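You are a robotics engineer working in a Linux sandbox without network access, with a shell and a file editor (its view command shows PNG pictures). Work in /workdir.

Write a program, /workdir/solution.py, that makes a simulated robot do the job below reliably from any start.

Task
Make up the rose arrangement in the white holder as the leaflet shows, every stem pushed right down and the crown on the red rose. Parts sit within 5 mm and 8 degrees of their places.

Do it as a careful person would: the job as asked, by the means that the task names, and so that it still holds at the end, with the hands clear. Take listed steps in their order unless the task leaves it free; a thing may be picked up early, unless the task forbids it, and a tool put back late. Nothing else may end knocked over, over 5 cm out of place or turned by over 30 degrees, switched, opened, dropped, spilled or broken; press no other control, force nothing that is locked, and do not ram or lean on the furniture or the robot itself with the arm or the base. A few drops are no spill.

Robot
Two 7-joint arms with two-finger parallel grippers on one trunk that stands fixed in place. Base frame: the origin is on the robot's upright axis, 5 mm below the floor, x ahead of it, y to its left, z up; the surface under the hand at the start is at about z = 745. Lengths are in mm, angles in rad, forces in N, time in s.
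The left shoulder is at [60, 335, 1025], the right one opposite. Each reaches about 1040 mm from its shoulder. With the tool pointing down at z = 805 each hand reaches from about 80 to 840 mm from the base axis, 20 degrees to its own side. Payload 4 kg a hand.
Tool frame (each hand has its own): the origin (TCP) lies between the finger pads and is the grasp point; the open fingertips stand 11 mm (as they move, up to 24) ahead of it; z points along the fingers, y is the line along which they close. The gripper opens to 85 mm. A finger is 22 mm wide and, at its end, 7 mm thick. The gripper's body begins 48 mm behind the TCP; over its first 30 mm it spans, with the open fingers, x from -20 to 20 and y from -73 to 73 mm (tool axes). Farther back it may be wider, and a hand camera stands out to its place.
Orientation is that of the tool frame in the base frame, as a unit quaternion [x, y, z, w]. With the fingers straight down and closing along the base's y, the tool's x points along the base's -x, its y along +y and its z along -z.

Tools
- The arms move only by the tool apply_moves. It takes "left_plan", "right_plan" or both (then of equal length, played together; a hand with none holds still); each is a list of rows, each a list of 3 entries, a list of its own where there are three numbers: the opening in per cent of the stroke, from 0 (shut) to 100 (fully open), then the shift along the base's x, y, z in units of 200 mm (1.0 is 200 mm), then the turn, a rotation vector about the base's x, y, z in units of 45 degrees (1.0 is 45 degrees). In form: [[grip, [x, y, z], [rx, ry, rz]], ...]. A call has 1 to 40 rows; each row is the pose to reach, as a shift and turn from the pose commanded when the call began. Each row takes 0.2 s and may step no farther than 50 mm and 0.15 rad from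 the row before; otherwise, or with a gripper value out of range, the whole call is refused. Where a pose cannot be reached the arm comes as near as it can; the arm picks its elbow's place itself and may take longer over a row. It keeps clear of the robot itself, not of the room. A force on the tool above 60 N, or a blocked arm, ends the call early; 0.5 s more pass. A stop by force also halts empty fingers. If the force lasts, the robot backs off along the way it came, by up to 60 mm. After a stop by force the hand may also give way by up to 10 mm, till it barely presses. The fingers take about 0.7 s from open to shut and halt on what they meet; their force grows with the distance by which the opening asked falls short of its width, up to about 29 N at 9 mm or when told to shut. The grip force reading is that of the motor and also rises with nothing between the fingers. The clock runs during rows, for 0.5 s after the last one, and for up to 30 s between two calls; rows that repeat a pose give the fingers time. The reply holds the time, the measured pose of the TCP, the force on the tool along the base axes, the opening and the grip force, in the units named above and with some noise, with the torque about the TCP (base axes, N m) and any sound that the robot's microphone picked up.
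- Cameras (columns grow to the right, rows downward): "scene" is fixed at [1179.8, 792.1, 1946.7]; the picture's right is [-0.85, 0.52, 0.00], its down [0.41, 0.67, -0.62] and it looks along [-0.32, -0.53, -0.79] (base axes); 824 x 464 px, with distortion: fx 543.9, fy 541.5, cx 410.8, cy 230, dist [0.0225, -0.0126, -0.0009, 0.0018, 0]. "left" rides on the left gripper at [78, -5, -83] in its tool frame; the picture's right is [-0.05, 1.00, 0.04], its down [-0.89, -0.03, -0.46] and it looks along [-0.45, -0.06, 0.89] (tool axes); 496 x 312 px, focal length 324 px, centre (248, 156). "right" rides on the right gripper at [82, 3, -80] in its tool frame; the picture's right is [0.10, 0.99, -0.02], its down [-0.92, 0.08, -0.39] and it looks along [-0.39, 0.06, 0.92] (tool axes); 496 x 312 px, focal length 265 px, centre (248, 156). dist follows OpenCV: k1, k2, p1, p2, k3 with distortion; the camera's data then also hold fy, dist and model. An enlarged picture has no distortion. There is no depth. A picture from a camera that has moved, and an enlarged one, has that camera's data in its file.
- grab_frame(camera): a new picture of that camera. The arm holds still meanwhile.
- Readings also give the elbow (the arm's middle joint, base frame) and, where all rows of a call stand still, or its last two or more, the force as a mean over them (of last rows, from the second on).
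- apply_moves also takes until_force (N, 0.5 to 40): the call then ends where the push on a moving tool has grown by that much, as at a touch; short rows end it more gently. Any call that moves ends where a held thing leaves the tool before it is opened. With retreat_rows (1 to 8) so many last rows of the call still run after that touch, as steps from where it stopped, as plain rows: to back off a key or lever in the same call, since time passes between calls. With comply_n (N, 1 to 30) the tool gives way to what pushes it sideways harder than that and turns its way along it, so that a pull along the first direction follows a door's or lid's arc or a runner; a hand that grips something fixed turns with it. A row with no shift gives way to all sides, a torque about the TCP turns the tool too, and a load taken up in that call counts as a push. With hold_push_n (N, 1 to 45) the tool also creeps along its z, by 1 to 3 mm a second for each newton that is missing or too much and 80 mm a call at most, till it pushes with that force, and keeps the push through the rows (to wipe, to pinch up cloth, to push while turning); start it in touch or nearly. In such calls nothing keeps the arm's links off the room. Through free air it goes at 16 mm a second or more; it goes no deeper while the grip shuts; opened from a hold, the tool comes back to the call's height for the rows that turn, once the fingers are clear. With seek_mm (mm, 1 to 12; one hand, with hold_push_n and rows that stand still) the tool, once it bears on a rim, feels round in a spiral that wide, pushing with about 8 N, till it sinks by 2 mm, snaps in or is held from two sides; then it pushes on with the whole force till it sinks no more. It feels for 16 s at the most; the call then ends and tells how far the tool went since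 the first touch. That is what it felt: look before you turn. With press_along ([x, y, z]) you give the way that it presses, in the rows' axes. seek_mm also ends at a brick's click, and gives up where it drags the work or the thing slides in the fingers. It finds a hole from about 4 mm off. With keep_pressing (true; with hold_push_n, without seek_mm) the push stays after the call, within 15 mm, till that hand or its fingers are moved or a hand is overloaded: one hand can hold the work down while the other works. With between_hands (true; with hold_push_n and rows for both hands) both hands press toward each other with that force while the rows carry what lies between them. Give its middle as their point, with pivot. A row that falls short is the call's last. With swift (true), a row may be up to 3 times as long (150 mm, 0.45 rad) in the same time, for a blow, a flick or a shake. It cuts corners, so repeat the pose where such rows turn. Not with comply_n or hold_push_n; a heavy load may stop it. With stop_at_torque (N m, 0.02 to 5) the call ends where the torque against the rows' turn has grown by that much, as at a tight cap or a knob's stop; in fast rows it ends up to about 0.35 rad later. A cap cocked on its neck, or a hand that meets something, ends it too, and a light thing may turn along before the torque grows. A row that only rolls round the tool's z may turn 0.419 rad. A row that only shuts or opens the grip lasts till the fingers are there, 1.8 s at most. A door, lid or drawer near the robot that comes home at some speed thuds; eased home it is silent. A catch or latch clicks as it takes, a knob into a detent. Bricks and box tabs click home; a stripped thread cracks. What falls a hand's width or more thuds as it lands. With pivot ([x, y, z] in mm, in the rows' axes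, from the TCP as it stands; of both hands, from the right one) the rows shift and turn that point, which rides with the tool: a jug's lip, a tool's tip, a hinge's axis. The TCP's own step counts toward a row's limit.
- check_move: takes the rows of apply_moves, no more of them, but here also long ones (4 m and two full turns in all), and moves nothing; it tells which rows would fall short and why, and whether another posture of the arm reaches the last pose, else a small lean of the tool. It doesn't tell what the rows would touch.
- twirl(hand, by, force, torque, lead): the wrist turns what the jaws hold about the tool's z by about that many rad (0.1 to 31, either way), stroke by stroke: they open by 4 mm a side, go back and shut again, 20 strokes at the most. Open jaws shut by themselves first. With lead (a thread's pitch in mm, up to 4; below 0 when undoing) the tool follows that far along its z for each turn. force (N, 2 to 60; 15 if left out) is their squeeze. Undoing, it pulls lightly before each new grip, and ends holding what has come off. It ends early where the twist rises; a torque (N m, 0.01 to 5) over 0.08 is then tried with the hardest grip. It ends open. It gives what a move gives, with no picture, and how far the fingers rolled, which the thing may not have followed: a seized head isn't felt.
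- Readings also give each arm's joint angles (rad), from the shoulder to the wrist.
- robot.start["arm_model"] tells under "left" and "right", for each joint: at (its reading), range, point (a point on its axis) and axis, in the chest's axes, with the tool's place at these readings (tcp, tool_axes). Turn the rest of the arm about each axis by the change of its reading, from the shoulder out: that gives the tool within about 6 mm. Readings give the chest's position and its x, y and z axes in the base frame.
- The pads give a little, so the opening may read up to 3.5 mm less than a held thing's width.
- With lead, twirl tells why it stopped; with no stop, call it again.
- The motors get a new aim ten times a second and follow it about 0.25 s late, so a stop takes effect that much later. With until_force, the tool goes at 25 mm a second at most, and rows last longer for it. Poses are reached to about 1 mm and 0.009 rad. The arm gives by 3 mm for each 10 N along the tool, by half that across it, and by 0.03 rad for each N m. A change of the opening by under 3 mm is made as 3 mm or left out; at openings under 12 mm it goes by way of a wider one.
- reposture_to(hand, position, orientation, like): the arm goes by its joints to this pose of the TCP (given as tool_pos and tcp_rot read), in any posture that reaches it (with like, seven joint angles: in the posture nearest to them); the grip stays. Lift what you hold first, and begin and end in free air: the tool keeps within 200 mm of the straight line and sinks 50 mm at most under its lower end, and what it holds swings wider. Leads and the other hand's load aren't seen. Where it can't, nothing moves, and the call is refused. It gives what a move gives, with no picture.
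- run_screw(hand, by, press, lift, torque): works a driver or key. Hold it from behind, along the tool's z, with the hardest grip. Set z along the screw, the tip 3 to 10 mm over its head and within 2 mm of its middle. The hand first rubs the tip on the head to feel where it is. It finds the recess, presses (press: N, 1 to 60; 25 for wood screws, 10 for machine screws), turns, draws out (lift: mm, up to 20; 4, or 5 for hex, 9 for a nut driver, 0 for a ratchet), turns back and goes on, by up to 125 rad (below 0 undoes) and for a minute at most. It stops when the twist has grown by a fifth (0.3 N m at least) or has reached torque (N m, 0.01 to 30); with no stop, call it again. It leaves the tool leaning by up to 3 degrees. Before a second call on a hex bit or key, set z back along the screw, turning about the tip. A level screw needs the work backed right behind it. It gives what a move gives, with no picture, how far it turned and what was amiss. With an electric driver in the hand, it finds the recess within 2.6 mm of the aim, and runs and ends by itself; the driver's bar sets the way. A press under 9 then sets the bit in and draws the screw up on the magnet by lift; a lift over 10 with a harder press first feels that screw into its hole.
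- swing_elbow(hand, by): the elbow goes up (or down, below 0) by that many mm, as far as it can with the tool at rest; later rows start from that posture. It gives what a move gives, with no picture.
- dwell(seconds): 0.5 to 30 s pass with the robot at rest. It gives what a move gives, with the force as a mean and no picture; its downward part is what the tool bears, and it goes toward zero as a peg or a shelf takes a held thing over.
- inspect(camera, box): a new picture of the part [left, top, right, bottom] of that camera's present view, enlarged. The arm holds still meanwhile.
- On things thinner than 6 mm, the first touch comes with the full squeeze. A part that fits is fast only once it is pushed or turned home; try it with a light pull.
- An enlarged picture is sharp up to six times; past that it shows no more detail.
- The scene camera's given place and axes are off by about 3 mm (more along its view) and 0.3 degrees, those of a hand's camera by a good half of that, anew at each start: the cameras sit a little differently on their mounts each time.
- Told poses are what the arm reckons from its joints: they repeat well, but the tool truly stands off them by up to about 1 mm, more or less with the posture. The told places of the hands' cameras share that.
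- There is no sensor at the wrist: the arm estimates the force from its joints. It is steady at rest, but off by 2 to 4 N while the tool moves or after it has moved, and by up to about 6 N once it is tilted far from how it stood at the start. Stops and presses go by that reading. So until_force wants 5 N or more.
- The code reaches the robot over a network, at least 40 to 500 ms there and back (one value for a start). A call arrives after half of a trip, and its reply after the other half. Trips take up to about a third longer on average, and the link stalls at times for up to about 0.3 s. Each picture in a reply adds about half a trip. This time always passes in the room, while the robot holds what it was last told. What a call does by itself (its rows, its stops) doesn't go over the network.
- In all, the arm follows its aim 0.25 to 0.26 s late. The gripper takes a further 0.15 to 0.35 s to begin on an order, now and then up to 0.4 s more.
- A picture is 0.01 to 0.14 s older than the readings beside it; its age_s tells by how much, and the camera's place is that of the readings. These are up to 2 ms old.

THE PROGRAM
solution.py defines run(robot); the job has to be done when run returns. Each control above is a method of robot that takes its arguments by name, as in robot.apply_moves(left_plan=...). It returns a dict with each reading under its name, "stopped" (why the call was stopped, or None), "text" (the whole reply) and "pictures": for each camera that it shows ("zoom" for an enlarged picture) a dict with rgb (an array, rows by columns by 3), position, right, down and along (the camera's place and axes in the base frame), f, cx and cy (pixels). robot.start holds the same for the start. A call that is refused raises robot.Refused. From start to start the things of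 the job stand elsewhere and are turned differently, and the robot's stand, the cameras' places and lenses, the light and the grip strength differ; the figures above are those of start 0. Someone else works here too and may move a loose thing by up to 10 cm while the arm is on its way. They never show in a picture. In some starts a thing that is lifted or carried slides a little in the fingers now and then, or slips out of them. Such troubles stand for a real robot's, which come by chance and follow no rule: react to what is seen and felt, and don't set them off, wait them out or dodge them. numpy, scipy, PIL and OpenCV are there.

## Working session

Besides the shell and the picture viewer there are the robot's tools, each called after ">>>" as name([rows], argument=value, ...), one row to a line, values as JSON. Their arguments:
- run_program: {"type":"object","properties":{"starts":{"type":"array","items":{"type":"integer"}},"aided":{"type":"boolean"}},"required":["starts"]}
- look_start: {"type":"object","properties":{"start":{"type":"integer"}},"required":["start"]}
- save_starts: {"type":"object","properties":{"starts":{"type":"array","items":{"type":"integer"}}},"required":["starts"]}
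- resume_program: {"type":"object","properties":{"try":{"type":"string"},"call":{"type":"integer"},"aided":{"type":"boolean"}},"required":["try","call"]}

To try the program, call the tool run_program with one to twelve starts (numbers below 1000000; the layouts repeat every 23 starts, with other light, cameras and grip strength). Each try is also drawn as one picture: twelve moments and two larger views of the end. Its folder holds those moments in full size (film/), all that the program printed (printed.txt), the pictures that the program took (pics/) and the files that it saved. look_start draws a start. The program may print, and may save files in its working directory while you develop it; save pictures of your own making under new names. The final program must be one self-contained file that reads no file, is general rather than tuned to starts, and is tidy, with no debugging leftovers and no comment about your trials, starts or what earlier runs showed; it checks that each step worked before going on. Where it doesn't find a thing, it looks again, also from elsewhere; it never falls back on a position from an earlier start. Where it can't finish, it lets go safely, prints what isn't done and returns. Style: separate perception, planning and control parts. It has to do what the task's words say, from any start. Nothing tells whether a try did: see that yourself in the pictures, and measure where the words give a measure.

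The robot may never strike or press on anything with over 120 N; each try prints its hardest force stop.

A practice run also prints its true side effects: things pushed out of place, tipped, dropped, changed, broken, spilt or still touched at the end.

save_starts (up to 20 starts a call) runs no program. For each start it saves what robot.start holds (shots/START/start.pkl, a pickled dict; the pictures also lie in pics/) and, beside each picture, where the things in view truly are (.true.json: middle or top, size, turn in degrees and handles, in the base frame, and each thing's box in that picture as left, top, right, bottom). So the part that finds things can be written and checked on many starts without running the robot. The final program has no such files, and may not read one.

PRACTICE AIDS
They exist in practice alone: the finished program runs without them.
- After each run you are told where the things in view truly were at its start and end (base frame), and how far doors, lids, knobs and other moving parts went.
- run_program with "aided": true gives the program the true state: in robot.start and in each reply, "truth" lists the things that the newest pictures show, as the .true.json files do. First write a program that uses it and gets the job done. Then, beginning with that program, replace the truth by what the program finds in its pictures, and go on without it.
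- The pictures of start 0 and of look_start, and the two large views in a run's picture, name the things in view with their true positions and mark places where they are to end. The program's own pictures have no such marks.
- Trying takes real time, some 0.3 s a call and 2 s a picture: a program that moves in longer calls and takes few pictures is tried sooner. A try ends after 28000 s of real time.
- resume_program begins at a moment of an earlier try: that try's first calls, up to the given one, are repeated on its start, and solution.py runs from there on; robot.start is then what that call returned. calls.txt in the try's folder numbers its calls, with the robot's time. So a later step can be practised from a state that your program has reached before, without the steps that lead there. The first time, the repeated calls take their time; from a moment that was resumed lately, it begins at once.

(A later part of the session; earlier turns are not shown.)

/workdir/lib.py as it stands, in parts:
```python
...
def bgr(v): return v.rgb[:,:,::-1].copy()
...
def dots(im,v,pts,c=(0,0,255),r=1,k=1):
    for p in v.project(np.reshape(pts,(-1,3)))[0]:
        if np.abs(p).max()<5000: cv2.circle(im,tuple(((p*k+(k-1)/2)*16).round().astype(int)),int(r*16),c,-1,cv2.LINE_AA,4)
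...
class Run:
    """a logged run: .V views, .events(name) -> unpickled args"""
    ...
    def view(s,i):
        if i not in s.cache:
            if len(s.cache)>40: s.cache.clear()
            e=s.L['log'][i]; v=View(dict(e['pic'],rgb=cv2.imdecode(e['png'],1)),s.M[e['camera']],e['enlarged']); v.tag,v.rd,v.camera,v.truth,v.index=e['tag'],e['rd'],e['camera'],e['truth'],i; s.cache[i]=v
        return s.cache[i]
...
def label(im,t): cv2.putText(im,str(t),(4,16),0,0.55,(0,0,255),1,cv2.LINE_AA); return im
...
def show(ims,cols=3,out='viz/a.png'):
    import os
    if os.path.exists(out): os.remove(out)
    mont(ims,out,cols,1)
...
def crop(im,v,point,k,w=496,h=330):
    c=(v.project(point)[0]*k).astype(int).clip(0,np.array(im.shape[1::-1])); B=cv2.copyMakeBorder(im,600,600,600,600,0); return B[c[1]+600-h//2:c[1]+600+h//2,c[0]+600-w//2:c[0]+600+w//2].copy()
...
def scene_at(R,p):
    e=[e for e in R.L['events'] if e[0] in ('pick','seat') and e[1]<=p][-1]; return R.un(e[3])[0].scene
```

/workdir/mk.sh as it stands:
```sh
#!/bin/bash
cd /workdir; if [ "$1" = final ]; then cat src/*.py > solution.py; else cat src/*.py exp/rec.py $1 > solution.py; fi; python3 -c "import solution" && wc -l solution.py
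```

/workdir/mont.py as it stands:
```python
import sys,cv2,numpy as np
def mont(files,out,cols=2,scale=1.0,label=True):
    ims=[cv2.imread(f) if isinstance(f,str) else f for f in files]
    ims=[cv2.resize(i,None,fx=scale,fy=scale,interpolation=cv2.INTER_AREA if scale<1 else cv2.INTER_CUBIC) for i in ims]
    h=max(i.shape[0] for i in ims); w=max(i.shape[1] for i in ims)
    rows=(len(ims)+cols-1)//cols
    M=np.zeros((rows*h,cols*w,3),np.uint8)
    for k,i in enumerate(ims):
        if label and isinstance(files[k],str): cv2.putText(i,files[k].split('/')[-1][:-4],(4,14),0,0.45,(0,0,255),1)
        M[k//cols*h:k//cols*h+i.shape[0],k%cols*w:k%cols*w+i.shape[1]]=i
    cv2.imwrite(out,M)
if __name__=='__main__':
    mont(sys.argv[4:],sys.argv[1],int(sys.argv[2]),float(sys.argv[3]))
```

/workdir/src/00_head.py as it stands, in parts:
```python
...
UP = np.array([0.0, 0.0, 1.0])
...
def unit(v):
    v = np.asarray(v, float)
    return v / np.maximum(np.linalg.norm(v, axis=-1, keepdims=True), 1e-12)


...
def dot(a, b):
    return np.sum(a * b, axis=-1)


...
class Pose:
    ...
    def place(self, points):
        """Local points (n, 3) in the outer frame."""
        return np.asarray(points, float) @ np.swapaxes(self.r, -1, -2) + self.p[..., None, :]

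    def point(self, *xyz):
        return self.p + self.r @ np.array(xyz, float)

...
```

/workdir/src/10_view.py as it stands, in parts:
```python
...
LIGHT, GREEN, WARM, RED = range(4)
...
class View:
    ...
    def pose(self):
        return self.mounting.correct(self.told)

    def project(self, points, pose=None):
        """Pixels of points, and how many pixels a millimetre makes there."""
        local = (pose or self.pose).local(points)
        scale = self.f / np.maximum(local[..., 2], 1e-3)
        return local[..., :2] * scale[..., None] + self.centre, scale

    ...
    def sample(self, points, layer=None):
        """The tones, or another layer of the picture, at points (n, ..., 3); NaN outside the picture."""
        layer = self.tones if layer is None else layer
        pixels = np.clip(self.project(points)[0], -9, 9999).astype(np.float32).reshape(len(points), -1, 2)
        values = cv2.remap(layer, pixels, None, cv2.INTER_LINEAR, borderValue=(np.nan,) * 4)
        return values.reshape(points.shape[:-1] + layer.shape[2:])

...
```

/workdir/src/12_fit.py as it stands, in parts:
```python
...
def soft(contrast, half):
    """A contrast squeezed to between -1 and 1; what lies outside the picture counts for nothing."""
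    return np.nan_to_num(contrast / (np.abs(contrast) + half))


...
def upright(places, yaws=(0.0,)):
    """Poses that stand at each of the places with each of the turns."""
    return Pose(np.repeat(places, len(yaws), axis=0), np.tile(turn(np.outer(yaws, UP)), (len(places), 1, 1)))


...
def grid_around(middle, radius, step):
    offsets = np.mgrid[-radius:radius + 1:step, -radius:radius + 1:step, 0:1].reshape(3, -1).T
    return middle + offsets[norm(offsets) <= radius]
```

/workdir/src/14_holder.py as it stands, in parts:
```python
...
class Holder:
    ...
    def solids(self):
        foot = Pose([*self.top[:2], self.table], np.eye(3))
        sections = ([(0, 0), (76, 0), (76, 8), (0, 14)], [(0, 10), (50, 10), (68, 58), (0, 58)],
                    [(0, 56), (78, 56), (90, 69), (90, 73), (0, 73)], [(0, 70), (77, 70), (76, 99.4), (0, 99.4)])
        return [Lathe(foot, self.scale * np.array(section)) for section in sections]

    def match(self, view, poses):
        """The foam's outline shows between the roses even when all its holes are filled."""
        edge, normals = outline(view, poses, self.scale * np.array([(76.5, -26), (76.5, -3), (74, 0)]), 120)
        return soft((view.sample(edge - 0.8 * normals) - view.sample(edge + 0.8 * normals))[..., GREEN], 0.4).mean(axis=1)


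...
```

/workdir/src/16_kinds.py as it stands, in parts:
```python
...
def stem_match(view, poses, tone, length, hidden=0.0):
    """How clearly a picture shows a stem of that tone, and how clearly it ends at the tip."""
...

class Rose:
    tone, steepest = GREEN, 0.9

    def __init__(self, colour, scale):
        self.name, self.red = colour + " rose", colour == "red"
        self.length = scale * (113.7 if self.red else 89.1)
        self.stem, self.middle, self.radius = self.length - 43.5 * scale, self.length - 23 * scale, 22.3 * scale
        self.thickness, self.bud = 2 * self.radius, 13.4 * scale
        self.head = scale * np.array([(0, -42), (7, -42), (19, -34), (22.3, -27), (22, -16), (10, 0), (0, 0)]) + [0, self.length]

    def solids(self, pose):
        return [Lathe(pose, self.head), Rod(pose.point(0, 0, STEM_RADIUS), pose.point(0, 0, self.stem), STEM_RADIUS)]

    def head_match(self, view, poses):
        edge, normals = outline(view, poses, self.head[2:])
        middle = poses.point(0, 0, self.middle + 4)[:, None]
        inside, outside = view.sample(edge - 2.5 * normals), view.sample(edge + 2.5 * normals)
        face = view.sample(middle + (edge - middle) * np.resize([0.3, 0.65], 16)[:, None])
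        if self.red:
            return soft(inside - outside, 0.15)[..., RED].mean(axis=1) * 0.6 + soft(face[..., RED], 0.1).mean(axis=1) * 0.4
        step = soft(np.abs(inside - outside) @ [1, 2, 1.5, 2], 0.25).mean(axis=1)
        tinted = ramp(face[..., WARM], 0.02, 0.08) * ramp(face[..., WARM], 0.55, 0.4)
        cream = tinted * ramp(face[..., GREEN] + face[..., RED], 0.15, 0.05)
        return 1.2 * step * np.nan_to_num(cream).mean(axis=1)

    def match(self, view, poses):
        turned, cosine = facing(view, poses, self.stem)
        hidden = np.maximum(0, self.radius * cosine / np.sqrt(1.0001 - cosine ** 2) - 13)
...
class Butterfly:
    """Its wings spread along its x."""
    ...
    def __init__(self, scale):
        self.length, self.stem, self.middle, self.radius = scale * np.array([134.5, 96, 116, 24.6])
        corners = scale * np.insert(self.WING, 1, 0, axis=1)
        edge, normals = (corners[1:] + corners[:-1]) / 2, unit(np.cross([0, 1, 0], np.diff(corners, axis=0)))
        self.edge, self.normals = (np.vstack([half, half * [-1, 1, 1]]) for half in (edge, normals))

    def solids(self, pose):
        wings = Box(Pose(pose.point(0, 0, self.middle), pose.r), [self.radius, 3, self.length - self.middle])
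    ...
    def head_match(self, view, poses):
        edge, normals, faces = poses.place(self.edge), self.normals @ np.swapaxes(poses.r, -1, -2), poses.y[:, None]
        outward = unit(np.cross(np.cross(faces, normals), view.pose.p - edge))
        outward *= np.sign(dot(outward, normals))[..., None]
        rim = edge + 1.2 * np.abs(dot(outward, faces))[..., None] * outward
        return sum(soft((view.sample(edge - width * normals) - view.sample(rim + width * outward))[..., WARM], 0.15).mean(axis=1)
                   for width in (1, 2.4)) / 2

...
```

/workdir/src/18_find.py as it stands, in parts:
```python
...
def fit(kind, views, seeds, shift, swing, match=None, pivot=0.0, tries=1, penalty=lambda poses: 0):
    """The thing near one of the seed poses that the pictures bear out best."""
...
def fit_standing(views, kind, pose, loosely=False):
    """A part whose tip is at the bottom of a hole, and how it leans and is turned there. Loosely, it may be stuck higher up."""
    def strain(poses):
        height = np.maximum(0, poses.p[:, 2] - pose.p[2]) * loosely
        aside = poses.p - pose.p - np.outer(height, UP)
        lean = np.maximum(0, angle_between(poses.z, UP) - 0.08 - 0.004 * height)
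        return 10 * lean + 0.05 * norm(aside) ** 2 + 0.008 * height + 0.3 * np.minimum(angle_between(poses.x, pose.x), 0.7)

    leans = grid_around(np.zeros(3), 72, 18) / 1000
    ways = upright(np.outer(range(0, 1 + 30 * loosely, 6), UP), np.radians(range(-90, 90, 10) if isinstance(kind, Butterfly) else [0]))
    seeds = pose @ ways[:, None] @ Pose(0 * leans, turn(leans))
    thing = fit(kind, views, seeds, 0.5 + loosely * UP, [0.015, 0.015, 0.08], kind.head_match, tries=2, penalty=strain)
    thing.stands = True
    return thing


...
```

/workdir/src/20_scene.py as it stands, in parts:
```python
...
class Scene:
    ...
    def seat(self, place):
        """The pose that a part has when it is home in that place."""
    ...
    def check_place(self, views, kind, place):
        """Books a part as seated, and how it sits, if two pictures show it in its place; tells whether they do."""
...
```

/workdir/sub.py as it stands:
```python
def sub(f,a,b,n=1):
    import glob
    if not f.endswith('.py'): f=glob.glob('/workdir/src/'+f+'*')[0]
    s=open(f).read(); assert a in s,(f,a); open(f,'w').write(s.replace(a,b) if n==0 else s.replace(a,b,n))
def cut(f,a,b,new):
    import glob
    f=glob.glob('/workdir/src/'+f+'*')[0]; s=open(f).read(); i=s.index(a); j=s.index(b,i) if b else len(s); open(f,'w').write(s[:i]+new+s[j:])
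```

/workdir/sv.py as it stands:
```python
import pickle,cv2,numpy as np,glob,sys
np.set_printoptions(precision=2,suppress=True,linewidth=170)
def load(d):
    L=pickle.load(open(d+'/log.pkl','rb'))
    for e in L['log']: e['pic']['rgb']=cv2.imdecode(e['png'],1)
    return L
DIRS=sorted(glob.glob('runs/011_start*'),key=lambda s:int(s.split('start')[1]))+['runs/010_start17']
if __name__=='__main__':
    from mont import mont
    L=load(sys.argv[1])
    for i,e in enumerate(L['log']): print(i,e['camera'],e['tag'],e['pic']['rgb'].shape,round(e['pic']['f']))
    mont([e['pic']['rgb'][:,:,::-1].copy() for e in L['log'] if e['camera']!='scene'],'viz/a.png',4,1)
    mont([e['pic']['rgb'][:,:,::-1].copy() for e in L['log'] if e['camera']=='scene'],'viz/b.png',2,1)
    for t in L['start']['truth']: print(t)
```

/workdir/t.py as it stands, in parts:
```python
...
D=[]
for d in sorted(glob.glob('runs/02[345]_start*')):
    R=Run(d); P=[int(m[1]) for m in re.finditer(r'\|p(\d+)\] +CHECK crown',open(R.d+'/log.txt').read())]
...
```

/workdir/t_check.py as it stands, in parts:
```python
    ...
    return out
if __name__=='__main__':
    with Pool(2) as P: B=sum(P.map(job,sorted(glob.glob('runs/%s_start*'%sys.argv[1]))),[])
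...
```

```bash
cd /workdir && cat src/48_grasps.py
```

```text
# ---------------------------------------------------------------- Planning: grasps and transfers

APPROACH = 60.0  # how far a hand comes in along its fingers
DETOUR = 12.0  # the cost of laying a part down to take it again
DROP = 0.6  # how far over its seat a part is let go if pressing it would rock the tall stems
STROKES = 10.3, -5.3, -1.0  # where the crown takes the red rose in turn: right over, back to the near wall, and free


class Grip:
    """A way to take a kind of part, as tool poses in the part's frame that lean by various angles about the closing line.

    The fingertips go a depth past the point, and feel their way on from there if the part may lie flat on something.
    """

    def __init__(self, point, closing, along, depth, width, play, leans, best, turns, seats=True, cost=0.0, feel=0.0):
        leans = np.radians(leans)
        axes = axes_from(along, np.cross(closing, along)) @ turn(np.outer(-leans, [0, 1, 0]))
        self.holds = Pose(point - (fingertip_reach(width) - depth) * axes[..., 2], axes)
        self.costs = cost + 1.5 * np.abs(leans - np.radians(best))
        self.width, self.opening, self.seats, self.feel = width, width + 2 * play, seats, feel
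        self.release = width + min(2 * play, 6 if width > 20 else 12)
        self.spins = upright(np.zeros((1, 3)), circle(turns))


def grips(kind):
    """A positive lean tips the part's lower end towards the hand's camera. Some grips serve only to move a part."""
    x, y = np.eye(3)[:2]
    if isinstance(kind, Frill):
        down, normal = turn(kind.slope * y) @ -UP, turn(kind.slope * y) @ x
        return [Grip(kind.radius * x + kind.middle * UP + low * down, side * normal, down, 22 - low, 4, 12, leans, 0, 36, cost=low / 3)
                for low, leans in ((0, range(-30, 31, 15)), (6, [-75, -60, -45, 45, 60, 75])) for side in (1, -1)]
    if isinstance(kind, Crown):
        return [Grip(0.65 * kind.length * UP, y, -UP, 8, 2 * kind.radius, play, range(-30, 31, 10), 0, 24, cost=cost)
                for play, cost in ((8, 0), (4, 1.5))]
    if isinstance(kind, Butterfly):
        return [Grip(kind.middle * UP, y, -UP, 12, kind.thickness, 9, range(-50, 51, 10), 10, 2),
                Grip((kind.length - 16) * UP, y, -UP, 12, kind.thickness, 9, [-75, -62, 62, 75], 10, 2)] + [
            Grip(height * UP, x, -UP, -6, kind.thickness, 7, [lean - 12, lean, lean + 12], lean, 2, False, cost + (lean < 0), 10)
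            for height, cost in ((kind.stem - 19, 0), (kind.stem - 35, 2), (20, 6)) for lean in (72, -72)]
    head = partial(Grip, kind.middle * UP, y, -UP, 11, kind.thickness)
    square = [head(6.5, range(-65, 76, 10), 18, 36), head(3.5, range(-65, 76, 10), 18, 36, cost=1.5),
              head(5, [*range(-125, -70, 15), *range(80, 126, 15)], 90, 36, False)]
    pinches = [Grip(height * UP, y, -UP, 6, 2 * STEM_RADIUS, play, range(75, 286, 15), 120, 36, False, cost)
               for height, play, cost in ((kind.stem - 18, 8, 1), (kind.stem - 15, 3.5, 3), (12, 3.5, 4))]
    skewed = [Grip(kind.middle * UP, skew @ y, skew @ -UP, 11, kind.thickness, 5, range(-120, 121, 15), 60, 36, False, 4)
              for skew in turn(np.outer([0.5, -0.5, 0.8, -0.8], x))]
    return square + pinches + skewed


def part_balls(kind):
    """A part as balls in its own frame."""
    if isinstance(kind, Frill):
        rings = [(kind.foot + 1, 5, 5, 40), ((kind.foot + kind.radius) / 2, kind.middle / 2, 5, 30), (kind.radius, kind.middle, 5, 40)]
    elif isinstance(kind, Crown):
        rings = [(kind.radius - 7, 5, 5, 10), (kind.radius - 5, kind.length - 5, 5, 10)]
    else:
        rings = [(0, height, STEM_RADIUS, 1) for height in np.linspace(STEM_RADIUS, kind.stem, 8)]
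        if isinstance(kind, Rose):
            rings += [(kind.radius - 12, kind.middle, 12, 8), (0, kind.length - 11, 11, 1)]
        else:
            rings += [(kind.radius - 4, kind.length - 4, 4, 2), (kind.radius - 9, kind.stem + 4, 4, 2)]
    return np.array([(*(out * heading(angle) + height * UP), size) for out, height, size, count in rings for angle in circle(count)])


class Reach:
    """The best tool poses of an arm for each hold: those in reach, with room for the hand on its way in and out."""

    def __init__(self, kinematics, tools, opening, rise, solids, floor, extra=0.0, least=1.2):
        self.tools, self.postures = tools, np.zeros(tools.p.shape[:-1] + (7,))
        self.cost = np.where(tools.z[..., 2] < -0.1, extra, np.inf)
        alive = np.isfinite(self.cost)
        if alive.any():
            options, cost = kinematics.postures(tools[alive])
            for shift in (-APPROACH * tools.z[alive], rise):
                nearby, awkward = kinematics.postures(tools[alive].shifted(shift))
                cost = np.where(np.abs(nearby - options).max(axis=-1) < 1.2, np.maximum(cost, awkward), np.inf)
            self.postures[alive] = options[np.arange(len(cost)), cost.argmin(axis=1)]
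            self.cost[alive] += cost.min(axis=1)
        gaps, balls, back = np.full(self.cost.shape, 6.0), hand_balls(opening), -APPROACH * tools.z
        for shift in (0, back / 4, back / 2, back, rise / 4, rise / 2, rise):
            alive = np.isfinite(self.cost) & (gaps > least)
            gaps[alive] = np.minimum(gaps[alive], clearance(tools.shifted(shift)[alive], balls, solids, floor, 6))
        self.cost += np.where(gaps > least, 6 * ramp(gaps, 6, -1) ** 2, np.inf)
        alive = np.isfinite(self.cost)
        if alive.any():
            self.cost[alive] += np.where(kinematics.forearm_gap(self.postures[alive], solids, floor) > 10, 0, np.inf)


def spun(parts, spins, holds):
    """Tool poses (hold, part and spin) for each hold on each of the parts in each of its like turns."""
    return joined([parts[:, None] @ spins])[None] @ holds[:, None]


def way_out(thing, scene):
    """The shift that lifts a part off its place: straight up unless something overhangs it."""
    if thing.stands:
        return 55 * UP
    ways = np.vstack([UP] + [unit(heading(circle(12)) * lean + UP) for lean in (0.4, 1, 2.5)])
    path = thing.pose.shifted(ways[:, None] * np.linspace(18, 70, 6)[:, None])
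    gaps = clearance(path, part_balls(thing.kind), scene.solids(thing), -np.inf, 4).min(axis=1)
    return 60 * ways[np.argmax(gaps + 2 * ways[:, 2])]


def crown_shifts(lean, tool):
    """Where to take the crown, round the bud, to stand the rose up in its loose hole and to end near the middle.

    Tipping the rose right over drives its tip to the hole's far wall; brought back, it rests almost upright against that wall.
    """
    way = unit(across(tool.x, UP))
    return np.outer(STROKES, way if way @ lean > 0 else -way)


@dataclass
class Pick:
    cost: float
    hand: str
    thing: Thing
    grip: Grip
    tool: Pose
    posture: np.ndarray
    rise: np.ndarray
    direct: bool


def least_costly(picks):
    return min((pick for pick in picks if np.isfinite(pick.cost)), key=lambda pick: pick.cost + 6 * pick.thing.stands, default=None)


@dataclass
class Load:
    """A part in a hand; hold is the tool's pose in the part's frame."""

    kind: object
    grip: Grip
    hold: Pose

    def balls(self):
        balls = part_balls(self.kind)
        return np.column_stack([self.hold.local(balls[:, :3]), balls[:, 3]])


@dataclass
class Put:
    tool: Pose
    posture: np.ndarray
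    place: object = None
    short: float = 0.0


class Planner:
    """Chooses which hand takes which part how, and where it puts it."""

    def __init__(self, scene, kinematics):
        self.scene, self.kinematics = scene, kinematics
        self.failed = {hand: [] for hand in HANDS}

    def _distrust(self, hand, tools):
        """A cost on tool poses like those that have gone wrong."""
        return sum(1.5 * (norm(tools.p - bad.p) < 15) * ramp(dot(tools.x, bad.x) + dot(tools.z, bad.z), 1.6, 2) for bad in self.failed[hand])

    def _seatings(self, hand, kind, grip, holds, in_block=False, least=2.0):
        """Ways to seat a part, which may be let go short of home once its stem is well in; and their (place, short)."""
        scene, spins = self.scene, grip.spins
        shorts = [DROP * (kind in (scene.butterfly, scene.crown))] + [12, 24] * bool(kind.stem)
        choices = [(place, short) for place in scene.open_places(kind) for short in shorts]
        if in_block:
            choices, spins = [(place, 0) for place in scene.block_places()], upright(np.zeros((1, 3)), circle(12))
        seats = joined([scene.seat(place).shifted(short * UP) for place, short in choices])
        choices = [choice for choice in choices for _ in spins.p]
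        tools = spun(seats, spins, holds)
        extra = np.array([(short > DROP) + short / 20 for _, short in choices]) + self._distrust(hand, tools)
        return Reach(self.kinematics[hand], tools, grip.release, 80 * UP, scene.obstacles(), scene.table, extra, least), choices

    def _takings(self, hand, thing, grip, rise):
        tools = spun(thing.pose[None], grip.spins, grip.holds)
        extra = grip.costs[:, None] + self._distrust(hand, tools) + 2 * np.abs(tools.y[..., 2]) * bool(thing.kind.stem)
        return Reach(self.kinematics[hand], tools, grip.opening, rise, self.scene.obstacles(thing), self.scene.table, extra)

    def pick(self, things, hand_costs):
        """The best grasp on one of the things that lets it be seated; failing that, one that lets it be laid down anew."""
        kind, picks = things[0].kind, []
        rises = [way_out(thing, self.scene) for thing in things]
        for grip in grips(kind):
            if any(pick.cost < grip.costs.min() + (1.5 if grip.seats else DETOUR) for pick in picks):
                break
            for hand, hand_cost in hand_costs.items():
                takings = [self._takings(hand, thing, grip, rise) for thing, rise in zip(things, rises)]
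                useful = np.any([np.isfinite(taking.cost).any(axis=1) for taking in takings], axis=0)
                onward = np.full(len(useful), np.inf)
                if grip.seats and useful.any():
                    onward[useful] = self._seatings(hand, kind, grip, grip.holds[useful])[0].cost.min(axis=1)
                for thing, rise, taking in zip(things, rises, takings):
                    aside = DETOUR * (1 + thing.stands) + 3 * (1 + taking.tools.z[..., 2])
                    cost = taking.cost + np.minimum(onward[:, None], aside) + hand_cost
                    best = np.unravel_index(cost.argmin(), cost.shape)
                    picks.append(Pick(cost[best], hand, thing, grip, taking.tools[best], taking.postures[best], rise,
                                      np.isfinite(onward[best[0]])))
        return least_costly(picks)

    def shove(self, things, hand_costs):
        """A stroke of the fingertips that pushes one of the things out of a tight spot; the pick's rise is the stroke."""
        for height in (-5, 7):
            pick = least_costly(self._shove(thing, way, run_up, height, hand, hand_costs[hand])
                                for thing, way, run_up, hand in product(things, heading(circle(24)), (16, 40, 65), HANDS))
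            if pick:
                return pick

    def _shove(self, thing, way, run_up, height, hand, hand_cost):
        scene, grip = self.scene, Grip(np.zeros(3), [0, 1, 0], -UP, 0, 14, 0, [0], 0, 18)
        solids, part, fingers = scene.obstacles(thing), part_balls(thing.kind), hand_balls(grip.opening)
        strokes = np.outer(range(0, 141, 10), way)
        gaps = clearance(thing.pose.shifted(strokes), part, solids, -np.inf)
        strokes = strokes[np.minimum.accumulate(gaps) > min(0, gaps[0]) - 7]
        slants = turn(np.vstack([np.zeros(3)] + [slant * heading(circle(18)) for slant in (0.25, 0.5, 0.75, 1)]))
        tools = spun(Pose(0 * slants[:, 0], slants), grip.spins, grip.holds)[0].shifted(
            np.r_[thing.middle[:2], max(thing.middle[2] + height, scene.table + 3.5)] - (thing.kind.radius + run_up) * way)
        extra = 2 * np.abs(tools.y @ way) + 2 * tools.z[:, 2] + run_up / 25 + self._distrust(hand, tools) if len(strokes) > 3 else np.inf
        reach = Reach(self.kinematics[hand], tools, grip.opening, 0 * UP, solids + thing.solids(), scene.table, extra + hand_cost)
        some = cheapest(reach.cost, 150) if np.isfinite(reach.cost).any() else [0]
        path = tools[some].shifted((strokes + (run_up - 10) * way)[:, None])
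        clear = np.all([clearance(path.shifted(-back * path.z), fingers, solids, scene.table, 4) > 1.5 for back in (0, 25, 50)], axis=0)
        ends = thing.middle + strokes
        gain = np.minimum(scene.room(ends, thing), 90) + np.minimum(scene.over_table(ends) - 30, 0) - 0.2 * np.abs(norm(strokes) - 70)
        gain -= np.maximum(0, norm(ends - self.kinematics[hand].shoulder) - 850)
        cost = np.where(np.logical_and.accumulate(clear) & (norm(strokes) > 25)[:, None], reach.cost[some] - gain[:, None] / 10, np.inf)
        length, k = np.unravel_index(cost.argmin(), cost.shape)
        return Pick(cost.min(), hand, thing, grip, tools[some[k]], reach.postures[some[k]], strokes[length] + (run_up - 10) * way, False)

    def seat(self, hand, joints, load, in_block=False):
        """Where and how to seat a held part, in the arrangement or in the block."""
        if in_block and not self.scene.block_places():
            return None
        reach, choices = self._seatings(hand, load.kind, load.grip, load.hold[None], in_block, -1)
        cost = reach.cost[0] + 0.15 * norm(reach.postures[0] - joints)
        if np.isfinite(cost).any():
            best = self._best_rest(load.kind, reach.tools[0] @ load.hold.inverse(), np.arange(len(cost)), cost) if in_block else cost.argmin()
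            return Put(reach.tools[0, best], reach.postures[0, best], *choices[best])

    def poke(self, hand, joints, spot):
        """How to bring the shut fingertips down to a spot."""
        grip = Grip(np.zeros(3), heading(0), -UP, 0, 0, 0, range(-30, 31, 10), 0, 1)
        tools = upright(spot[None], circle(12))[None] @ grip.holds[:, None]
        reach = Reach(self.kinematics[hand], tools, 0, 0 * UP, self.scene.obstacles(), self.scene.table, grip.costs[:, None])
        cost = reach.cost + 0.3 * norm(reach.postures - joints) + self._distrust(hand, tools)
        best = np.unravel_index(cost.argmin(), cost.shape)
        return Put(tools[best], reach.postures[best]) if np.isfinite(cost[best]) else None

    def _rests(self, kind):
        """Poses in which a part can be left on free spots of the table, with their costs."""
        scene = self.scene
        spots = grid_around(scene.foot, 450, 45)
        room = scene.room(spots) - kind.radius
        cost = np.where(room > 25, 3 * ramp(room, 80, 25), np.inf) + np.maximum(0, 35 - scene.over_table(spots)) / 8
        chosen = cheapest(np.where(cost < 10, cost, np.inf), 24)
        rests = upright(spots[chosen], circle(12) if kind.stem else [0])
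        cost = np.repeat(cost[chosen], 12 if kind.stem else 1)
        if kind.stem:
            attitudes = product([-35, -17, 0, 15, 30, 47], [0]) if isinstance(kind, Rose) else product([-17, 0, 15], [0, 90])
            raised, rolled = np.radians(list(attitudes)).T
            axes, balls = turn(np.outer(np.pi / 2 + raised, [0, 1, 0])) @ turn(np.outer(rolled, UP)), part_balls(kind)
            sunk = np.max(balls[:, 3] - axes[:, 2] @ balls[:, :3].T, axis=1)
            rests = joined([rests[:, None] @ Pose(np.outer(sunk, UP) - kind.middle * across(axes[..., 2], UP), axes)])
            cost = (cost[:, None] + 6 * np.abs(raised)).ravel()
        return rests, np.where(clearance(rests, part_balls(kind), scene.solids(), -np.inf) > 12, cost, np.inf)

    def _best_rest(self, kind, rests, rest_of, cost):
        """Which of some ways to leave a part in one of the rests is best, counting the way from there to its seat."""
        onward = [(hand, grip, self._seatings(hand, kind, grip, grip.holds)[0].cost.min(axis=1, keepdims=True))
                  for hand in HANDS for grip in grips(kind)[:1 + isinstance(kind, Butterfly)]]
        order, best, lowest = cheapest(cost, len(cost)), None, np.inf
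        for k in order[np.sort(np.unique(rest_of[order], return_index=True)[1])][:120]:
            if cost[k] + 1 > lowest:
                break
            thing = Thing(kind, rests[rest_of[k]])
            total = cost[k] + min(DETOUR, *((self._takings(hand, thing, grip, 60 * UP).cost + rest).min() for hand, grip, rest in onward))
            if total < lowest:
                best, lowest = k, total
        return best

    def lay_down(self, hand, joints, load):
        """Where and how to put a held part on the table so that it can be taken again and seated."""
        kind, grip = load.kind, load.grip
        rests, extra = self._rests(kind)
        tools = spun(rests, grip.spins, load.hold[None])
        extra = np.repeat(extra, len(grip.spins.p)) + 3 * np.abs(tools.y[0, :, 2]) + self._distrust(hand, tools[0])
        usable = np.flatnonzero(np.isfinite(extra) & (tools.z[0, :, 2] < -0.3) & (np.abs(tools.y[0, :, 2]) < 0.45))
        if not len(usable):
            return None
        reach = Reach(self.kinematics[hand], tools[0, usable], grip.opening, 60 * UP, self.scene.obstacles(), self.scene.table - 2, extra[usable])
        cost, rest_of = reach.cost + 0.1 * norm(reach.postures - joints), usable // len(grip.spins.p)
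        best = self._best_rest(kind, rests, rest_of, cost)
        return None if best is None else Put(reach.tools[best], reach.postures[best])

    def station(self, hand, start, put, load, balls, mount, eye):
        """A pose and posture close to a put, where the hand's own camera and an eye see the held part against a plain ground."""
        scene, kinematics, kind = self.scene, self.kinematics[hand], load.kind
        ring = np.vstack([np.zeros(3)] + [radius * heading(circle(18)) for radius in (90, 140, 190)])
        home = (put.tool @ load.hold.inverse()).p
        middle = home + 40 * UP if isinstance(put.place, tuple) else scene.holder.top
        tips = np.vstack([middle + ring + height * UP for height in (50, 90, 130)])
        tools = put.tool.shifted(tips - home)
        options, cost = kinematics.postures(tools)
        cost = cost + 0.5 * norm(options - put.posture)
        postures, cost = options[np.arange(len(tips)), cost.argmin(axis=1)], cost.min(axis=1)
        cost += np.where(clearance(tools, balls, scene.obstacles(), scene.table) > 22, 0, np.inf)
        cost += 6 * ramp(scene.over_table(tips), 50, -40) + (norm(tools.p - put.tool.p) + 0.3 * norm(tools.p - start.p)) / 200
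        marks = tips + np.array([0, 0.4 * kind.length])[:, None, None] * UP
        if kind.tone != LIGHT:
            alike = solids_of(thing for thing in scene.fixtures + scene.loose if kind.tone == WARM or thing is not scene.block)
            for eyes, weight in (((tools @ mount).p, 3), (eye, 1)):
                cost += weight * np.mean(~backdrop_is_free(eyes, marks, scene.holder.solids()), axis=0)
                cost += weight * np.mean(~backdrop_is_free(eyes, marks, alike), axis=0) / 3
        for k in cheapest(cost, 40):
            cost[k] -= 1.5 * sight_is_free(eye, marks[:, k], kinematics.solids(postures[k], 5)).all()
        best = cost.argmin()
        return (tools[best], postures[best]) if np.isfinite(cost[best]) else (put.tool.shifted(130 * UP), put.posture)
```

```bash
cd /workdir && ./mk.sh && cat sub.py && time python3 t_check.py '02[345]' v 2>&1 | head -20
```

```text
2511 solution.py
def sub(f,a,b,n=1):
    import glob
    if not f.endswith('.py'): f=glob.glob('/workdir/src/'+f+'*')[0]
    s=open(f).read(); assert a in s,(f,a); open(f,'w').write(s.replace(a,b) if n==0 else s.replace(a,b,n))
def cut(f,a,b,new):
    import glob
    f=glob.glob('/workdir/src/'+f+'*')[0]; s=open(f).read(); i=s.index(a); j=s.index(b,i) if b else len(s); open(f,'w').write(s[:i]+new+s[j:])
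2 178 unseen 0 err [ 1.5  2.5  4.9 10.4] high 7 turned 1 false lean 11 missed 1 of 20
3 38 unseen 1 err [ 1.2  2.6 10.6 13.7] high 1 turned 0 false lean 1 missed 0 of 13
[13.7 -0.5  5.5 11.   2.7  3. ] 025_start109 140 8
[11.8 -0.6  4.5  5.8  6.3  3. ] 025_start109 129 8
[10.4  0.2 11.4 11.1  0.7  2. ] 025_start106 118 8
[10.4 -0.7  2.4  5.3  5.2  3. ] 023_start82 95 7
[9.9 8.2 1.5 3.7 6.3 2. ] 025_start109 127 8
[ 9.2  5.8  4.7 11.1  2.3  2. ] 025_start102 140 8
[9.1 5.5 4.6 7.4 2.3 2. ] 025_start109 150 8
[nan  0.  0.  0.  0.  4.] 025_start109 131 8
[9.  5.6 1.9 3.8 5.3 2. ] 023_start82 93 7
[ 7.7  6.2  4.8 10.9  3.3  2. ] 024_start88 122 8
[7.1 4.3 3.1 4.8 2.3 2. ] 025_start109 138 8
[5.7 1.5 5.8 8.5 2.9 2. ] 023_start85 101 9
real	0m39.662s
user	1m13.779s
sys	0m0.784s
```

```bash
cd /workdir && cat > vchk.py <<'EOF'
from lib import *
ims=[]
for a in sys.argv[1:]:
    d,p,pl=a.split(':'); p=int(p); pl=int(pl); R=Run(d); V=[R.view(p-2),R.view(p-1)]
    S=scene_at(R,p); H=S.holder; ho=[t for t in V[-1].truth if 'holder' in t['name']][0]
    H.top=np.r_[ho['centre'][:2],H.top[2]]; H.top=fit(H,V,upright(grid_around(H.top,3,1.5)),[1,1,0],0).pose.p
    S.check_place(V,S.butterfly,pl); t=S.seated[pl]
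    for v in V:
        k=max(1,int(round(5/v.project(t.middle)[1]))); im=cv2.resize(bgr(v),None,fx=k,fy=k,interpolation=cv2.INTER_CUBIC)
        dots(im,v,t.pose.place(t.kind.edge),(0,0,255),1.5,k); dots(im,v,S.seat(pl).place(t.kind.edge),(255,0,0),1.5,k)
        ims.append(label(crop(im,v,t.middle,k,400,330),a))
show(ims,4)
EOF
python3 vchk.py 025_109:127:8 025_106:118:8 023_82:93:7 025_102:140:8 024_88:122:8 025_109:150:8
```

```text
(no output)
```

View /workdir/viz/a.png

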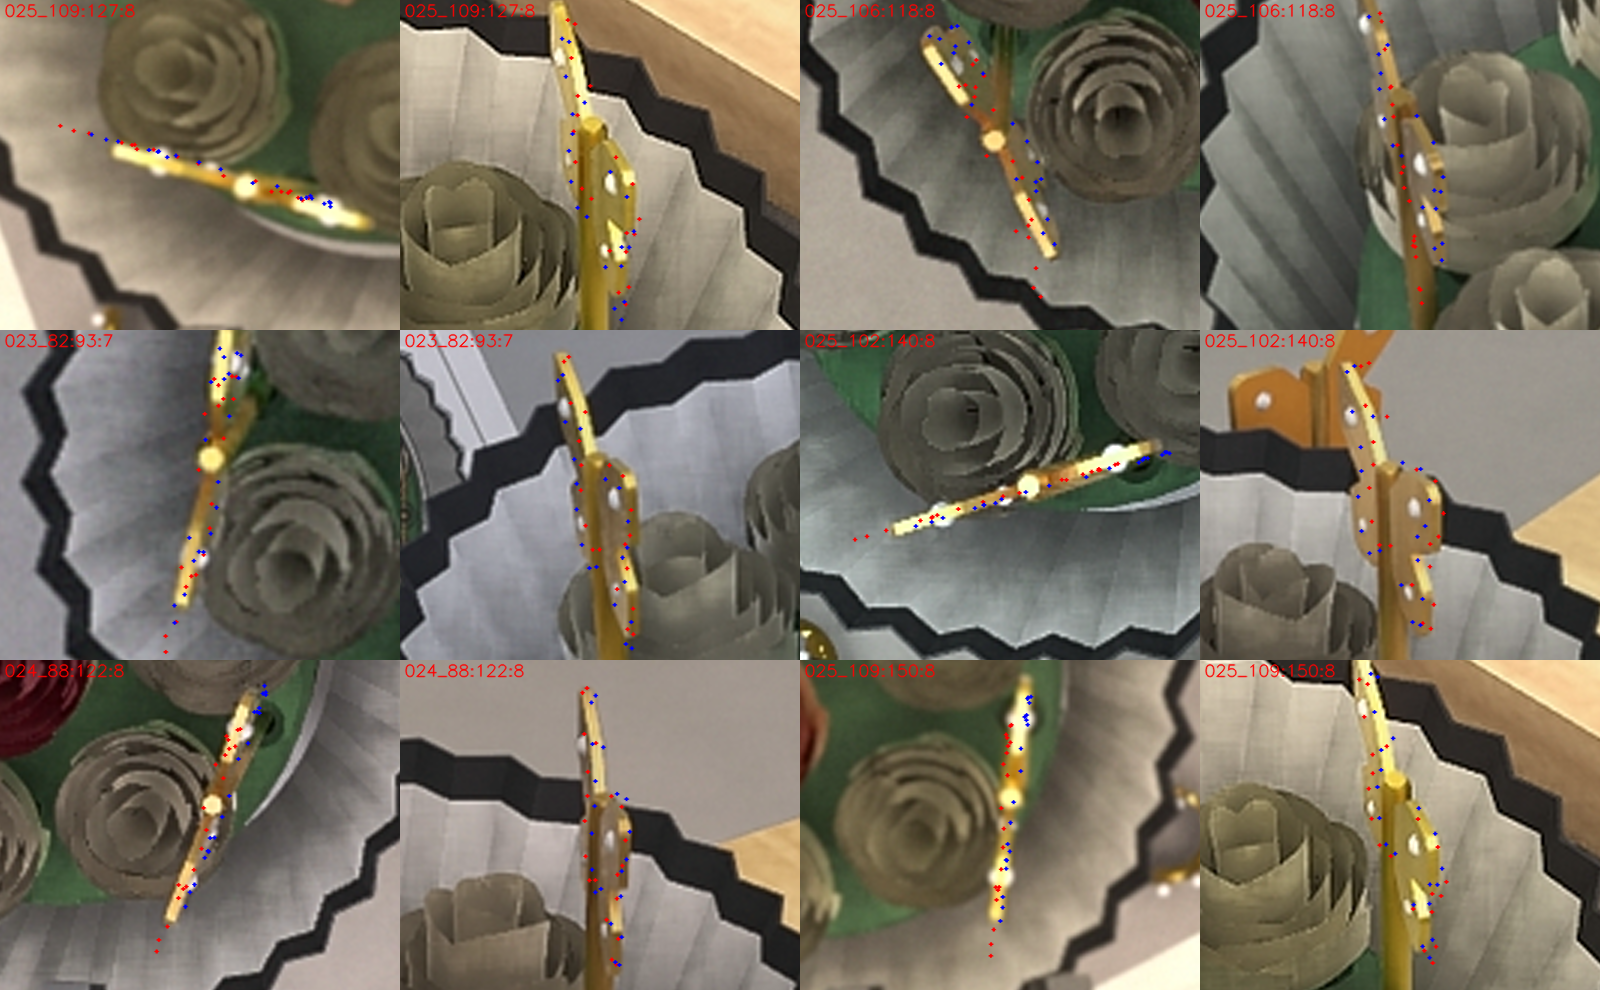

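```bash
cd /workdir && cat > t_check2.py <<'EOF'
import t_check as T, lib
from lib import *
from multiprocessing import Pool
import glob
base=Butterfly.head_match
def tips(self,view,poses,wl,count=12):
    s=self.length/134.5
    corners=s*np.insert(self.WING,1,0,axis=1); corners=np.vstack([corners,corners*[-1,1,1]])
    P=poses.place(corners); mid=poses.point(0,0,self.middle)
    sight=unit(view.pose.p-mid)
    way=unit(np.cross(sight,poses.y)+1e-6)[:,None]*np.array([1,-1])[:,None]
    rays=unit(P-view.pose.p)
    k=np.argmax(rays@np.swapaxes(way,-1,-2),axis=1)
    c=np.take_along_axis(P,k[...,None],1)
    return sum(soft((view.sample(c-w*way)-view.sample(c+w*way))@np.array([wl,0,1,0]),0.15).mean(axis=1) for w in (1,2.4))/2
def hm(self,view,poses,wl):
    edge, normals, faces = poses.place(self.edge), self.normals @ np.swapaxes(poses.r, -1, -2), poses.y[:, None]
    outward = unit(np.cross(np.cross(faces, normals), view.pose.p - edge))
    outward *= np.sign(dot(outward, normals))[..., None]
    rim = edge + 1.2 * np.abs(dot(outward, faces))[..., None] * outward
    return sum(soft((view.sample(edge - width * normals) - view.sample(rim + width * outward))@np.array([wl,0,1,0]), 0.15).mean(axis=1) for width in (1, 2.4)) / 2
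def test(name,f):
    Butterfly.head_match=f
    with Pool(2) as P: B=sum(P.map(T.job,sorted(glob.glob('runs/02[345]_start*'))),[])
    A=np.array([b[:6] for b in B]); print(name)
    for n in (2,3):
        a=A[np.minimum(A[:,5],3)==n]
        print(' ',n,len(a),'unseen',np.isnan(a[:,0]).sum(),'err',np.nanpercentile(a[:,0],[50,80,95,100]).round(1),'high',(a[:,1]>4).sum(),'turned',(a[:,2]>7).sum(),'false lean',((a[:,3]>5)&(a[:,4]<3.5)).sum(),'missed',((a[:,3]<5)&(a[:,4]>5.5)).sum(),'of',(a[:,4]>5.5).sum(),flush=True)
    return B
if __name__=='__main__':
    test('light .3',lambda s,v,p:hm(s,v,p,.3))
    test('tips 0',lambda s,v,p:.8*hm(s,v,p,0)+.2*tips(s,v,p,0))
    test('tips .3',lambda s,v,p:.8*hm(s,v,p,0)+.2*tips(s,v,p,.3))
    test('both .3',lambda s,v,p:.8*hm(s,v,p,.3)+.2*tips(s,v,p,.3))
EOF
python3 t_check2.py 2>&1 | head -20
```

```text
light .3
  2 178 unseen 0 err [1.4 2.3 4.  8.8] high 3 turned 0 false lean 7 missed 1 of 20
  3 38 unseen 0 err [1.  1.9 3.6 4.2] high 0 turned 0 false lean 0 missed 0 of 14
tips 0
  2 178 unseen 0 err [ 1.4  2.1  3.  10.6] high 4 turned 0 false lean 7 missed 1 of 20
  3 38 unseen 3 err [1.  1.4 2.7 3.4] high 0 turned 0 false lean 0 missed 0 of 12
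tips .3
  2 178 unseen 0 err [ 1.2  2.   2.8 10.1] high 2 turned 0 false lean 4 missed 1 of 20
  3 38 unseen 0 err [1.  1.4 2.7 3.3] high 0 turned 0 false lean 0 missed 0 of 14
both .3
  2 178 unseen 0 err [1.  1.8 2.6 3.6] high 0 turned 0 false lean 1 missed 0 of 20
  3 38 unseen 0 err [1.  1.7 2.6 3.5] high 0 turned 0 false lean 0 missed 0 of 14
```

```bash
cd /workdir && python3 - <<'EOF'
from sub import *
cut('16','        corners = scale * np.insert(self.WING','    def solids(self, pose):\n        wings','''        corners = scale * np.insert(self.WING, 1, 0, axis=1)
        edge, normals = (corners[1:] + corners[:-1]) / 2, unit(np.cross([0, 1, 0], np.diff(corners, axis=0)))
        self.corners, self.edge, self.normals = (np.vstack([half, half * [-1, 1, 1]]) for half in (corners, edge, normals))

''')
cut('16','    def head_match(self, view, poses):\n        edge, normals, faces','    def match(self, view, poses):\n        ridge, end = stem_match(view, poses, WARM','''    def head_match(self, view, poses, gleam=0.0):
        edge, normals, faces = poses.place(self.edge), self.normals @ np.swapaxes(poses.r, -1, -2), poses.y[:, None]
        outward = unit(np.cross(np.cross(faces, normals), view.pose.p - edge))
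        outward *= np.sign(dot(outward, normals))[..., None]
        return golden_edge(view, edge, normals, edge + 1.2 * np.abs(dot(outward, faces))[..., None] * outward, outward, gleam)

    def seated_match(self, view, poses):
        """Among the roses the wings often show edge-on and gleam; then their outermost corners tell where they are."""
        corners = poses.place(self.corners)
        ways = unit(np.cross(view.pose.p - poses.point(0, 0, self.middle), poses.y))[:, None] * [[1], [-1]]
        outermost = np.argmax(ways @ np.swapaxes(unit(corners - view.pose.p), -1, -2), axis=2)
        tips = np.take_along_axis(corners, outermost[..., None], axis=1)
        return 0.8 * self.head_match(view, poses, 0.3) + 0.2 * golden_edge(view, tips, ways, tips, ways, 0.3)

''')
sub('16','class Rose:\n','''def golden_edge(view, inner, inward, outer, outward, gleam):
    """How clearly it is more golden behind the inner points of an edge than beyond its outer ones."""
    steps = [view.sample(inner - width * inward) - view.sample(outer + width * outward) for width in (1, 2.4)]
    return soft(np.array(steps) @ [gleam, 0, 1, 0], 0.15).mean(axis=(0, 2))


class Rose:
''')
sub('16','''        return 1.2 * step * np.nan_to_num(cream).mean(axis=1)
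''','''        return 1.2 * step * np.nan_to_num(cream).mean(axis=1)

    seated_match = head_match
''')
sub('18','''    thing = fit(kind, views, seeds, 0.5 + loosely * UP, [0.015, 0.015, 0.08], kind.head_match, tries=2, penalty=strain)
''','''    match = kind.seated_match if loosely else kind.head_match
    thing = fit(kind, views, seeds, 0.5 + loosely * UP, [0.015, 0.015, 0.08], match, tries=2, penalty=strain)
''')
EOF
cat >> lib.py <<'EOF'
def _corners(self):
    c=self.length/134.5*np.insert(self.WING,1,0,axis=1); return np.vstack([c,c*[-1,1,1]])
Butterfly.corners=cached_property(_corners); Butterfly.corners.__set_name__(Butterfly,'corners')
EOF
python3 t_check.py '02[345]' v 2>&1 | head -20; cat rock.py | head -40; python3 rock.py '025_*' | head -60
```

```text
2 178 unseen 0 err [1.  1.8 2.6 3.6] high 0 turned 0 false lean 1 missed 0 of 20
3 38 unseen 0 err [1.  1.7 2.6 3.5] high 0 turned 0 false lean 0 missed 0 of 14
[ 3.6 -0.4  2.1  5.   1.4  2. ] 024_start90 139 9
[ 3.5 -0.1  1.   2.3  1.2  3. ] 024_start90 139 7
[ 3.4 -0.4  2.3  1.8  3.8  2. ] 024_start97 89 8
[ 3.3 -0.2  1.   2.1  1.2  2. ] 024_start90 137 7
[ 3.1 -0.1  1.1  2.6  1.7  2. ] 024_start87 114 7
[ 3.1 -0.4  4.3  8.7  5.6  2. ] 023_start79 117 7
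[ 3.  -0.1  1.3  2.6  0.7  2. ] 023_start86 116 8
[ 3.  -0.2  2.9  6.5  4.2  2. ] 025_start109 171 8
[ 2.9 -0.4  2.9  6.8  3.8  3. ] 024_start88 128 9
[ 2.6 -0.4  2.9  6.8  4.3  2. ] 023_start83 115 8
[ 2.6 -0.3  0.8  2.   1.   2. ] 025_start105 104 8
[ 2.6 -0.3  3.   5.   2.7  2. ] 025_start102 151 8
"""calls at which seated butterflies / the holder move while no hand is at them"""
from lib import *
import glob
for d in sorted(glob.glob('runs/%s'%sys.argv[1].replace('_','_start'))):
    R=Run(d); last={}
    for c in R.L['calls']:
        T=c['truth']; ho=[t for t in T or [] if 'holder' in t['name']]
        if not ho: continue
        ho=ho[0]; H=Holder(np.array([*ho['centre'][:2],ho['foot_top_z'][1]],float)); H.scale=ho['size'][0]/180; H.yaw=np.radians(ho['yaw']); now={'H':H.top}
        for t in T:
            if 'butterfly' in t['name'] and t['tilt']<8:
                e=t['centre']-H.holes[7:]; j=norm(e).argmin()
                if norm(e[j,:2])<10 and e[j,2]<28: now[j]=e[j]*[1,1,0]
        tools=[np.array(c['rd'][h+'_tool_pos']) for h in HANDS if h+'_tool_pos' in c['rd']]
        ch=[('H%.1f'%norm(now[k]-last[k]) if k=='H' else 'b%d %.1f>%.1f%s'%(k,norm(last[k]),norm(now[k]),'*'*any(norm(p-H.holes[7+k]-85*UP)<25 for p in tools))) for k in now if k in last and norm(now[k]-last[k])>(1.6 if k=='H' else 2.5)]
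        if ch and not all('*' in x for x in ch): print(d[14:],c['c'],'/'.join([x for x in c['by'] if x not in('through','_swing')][:3]),ch)
        last=now
102 54 travel/_travel/travel ['H58.2']
104 665 line/_release/_insert ['b1 3.2>7.1']
106 475 grip/_release/_insert ['b2 2.1>0.9']
106 605 line/_release/_insert ['b1 2.1>5.1', 'b2 1.3>5.6']
109 601 line/take/_transfer ['H7.7']
109 602 line/take/_transfer ['H7.3']
109 708 grip/_release/_insert ['b2 1.3>4.0']
```

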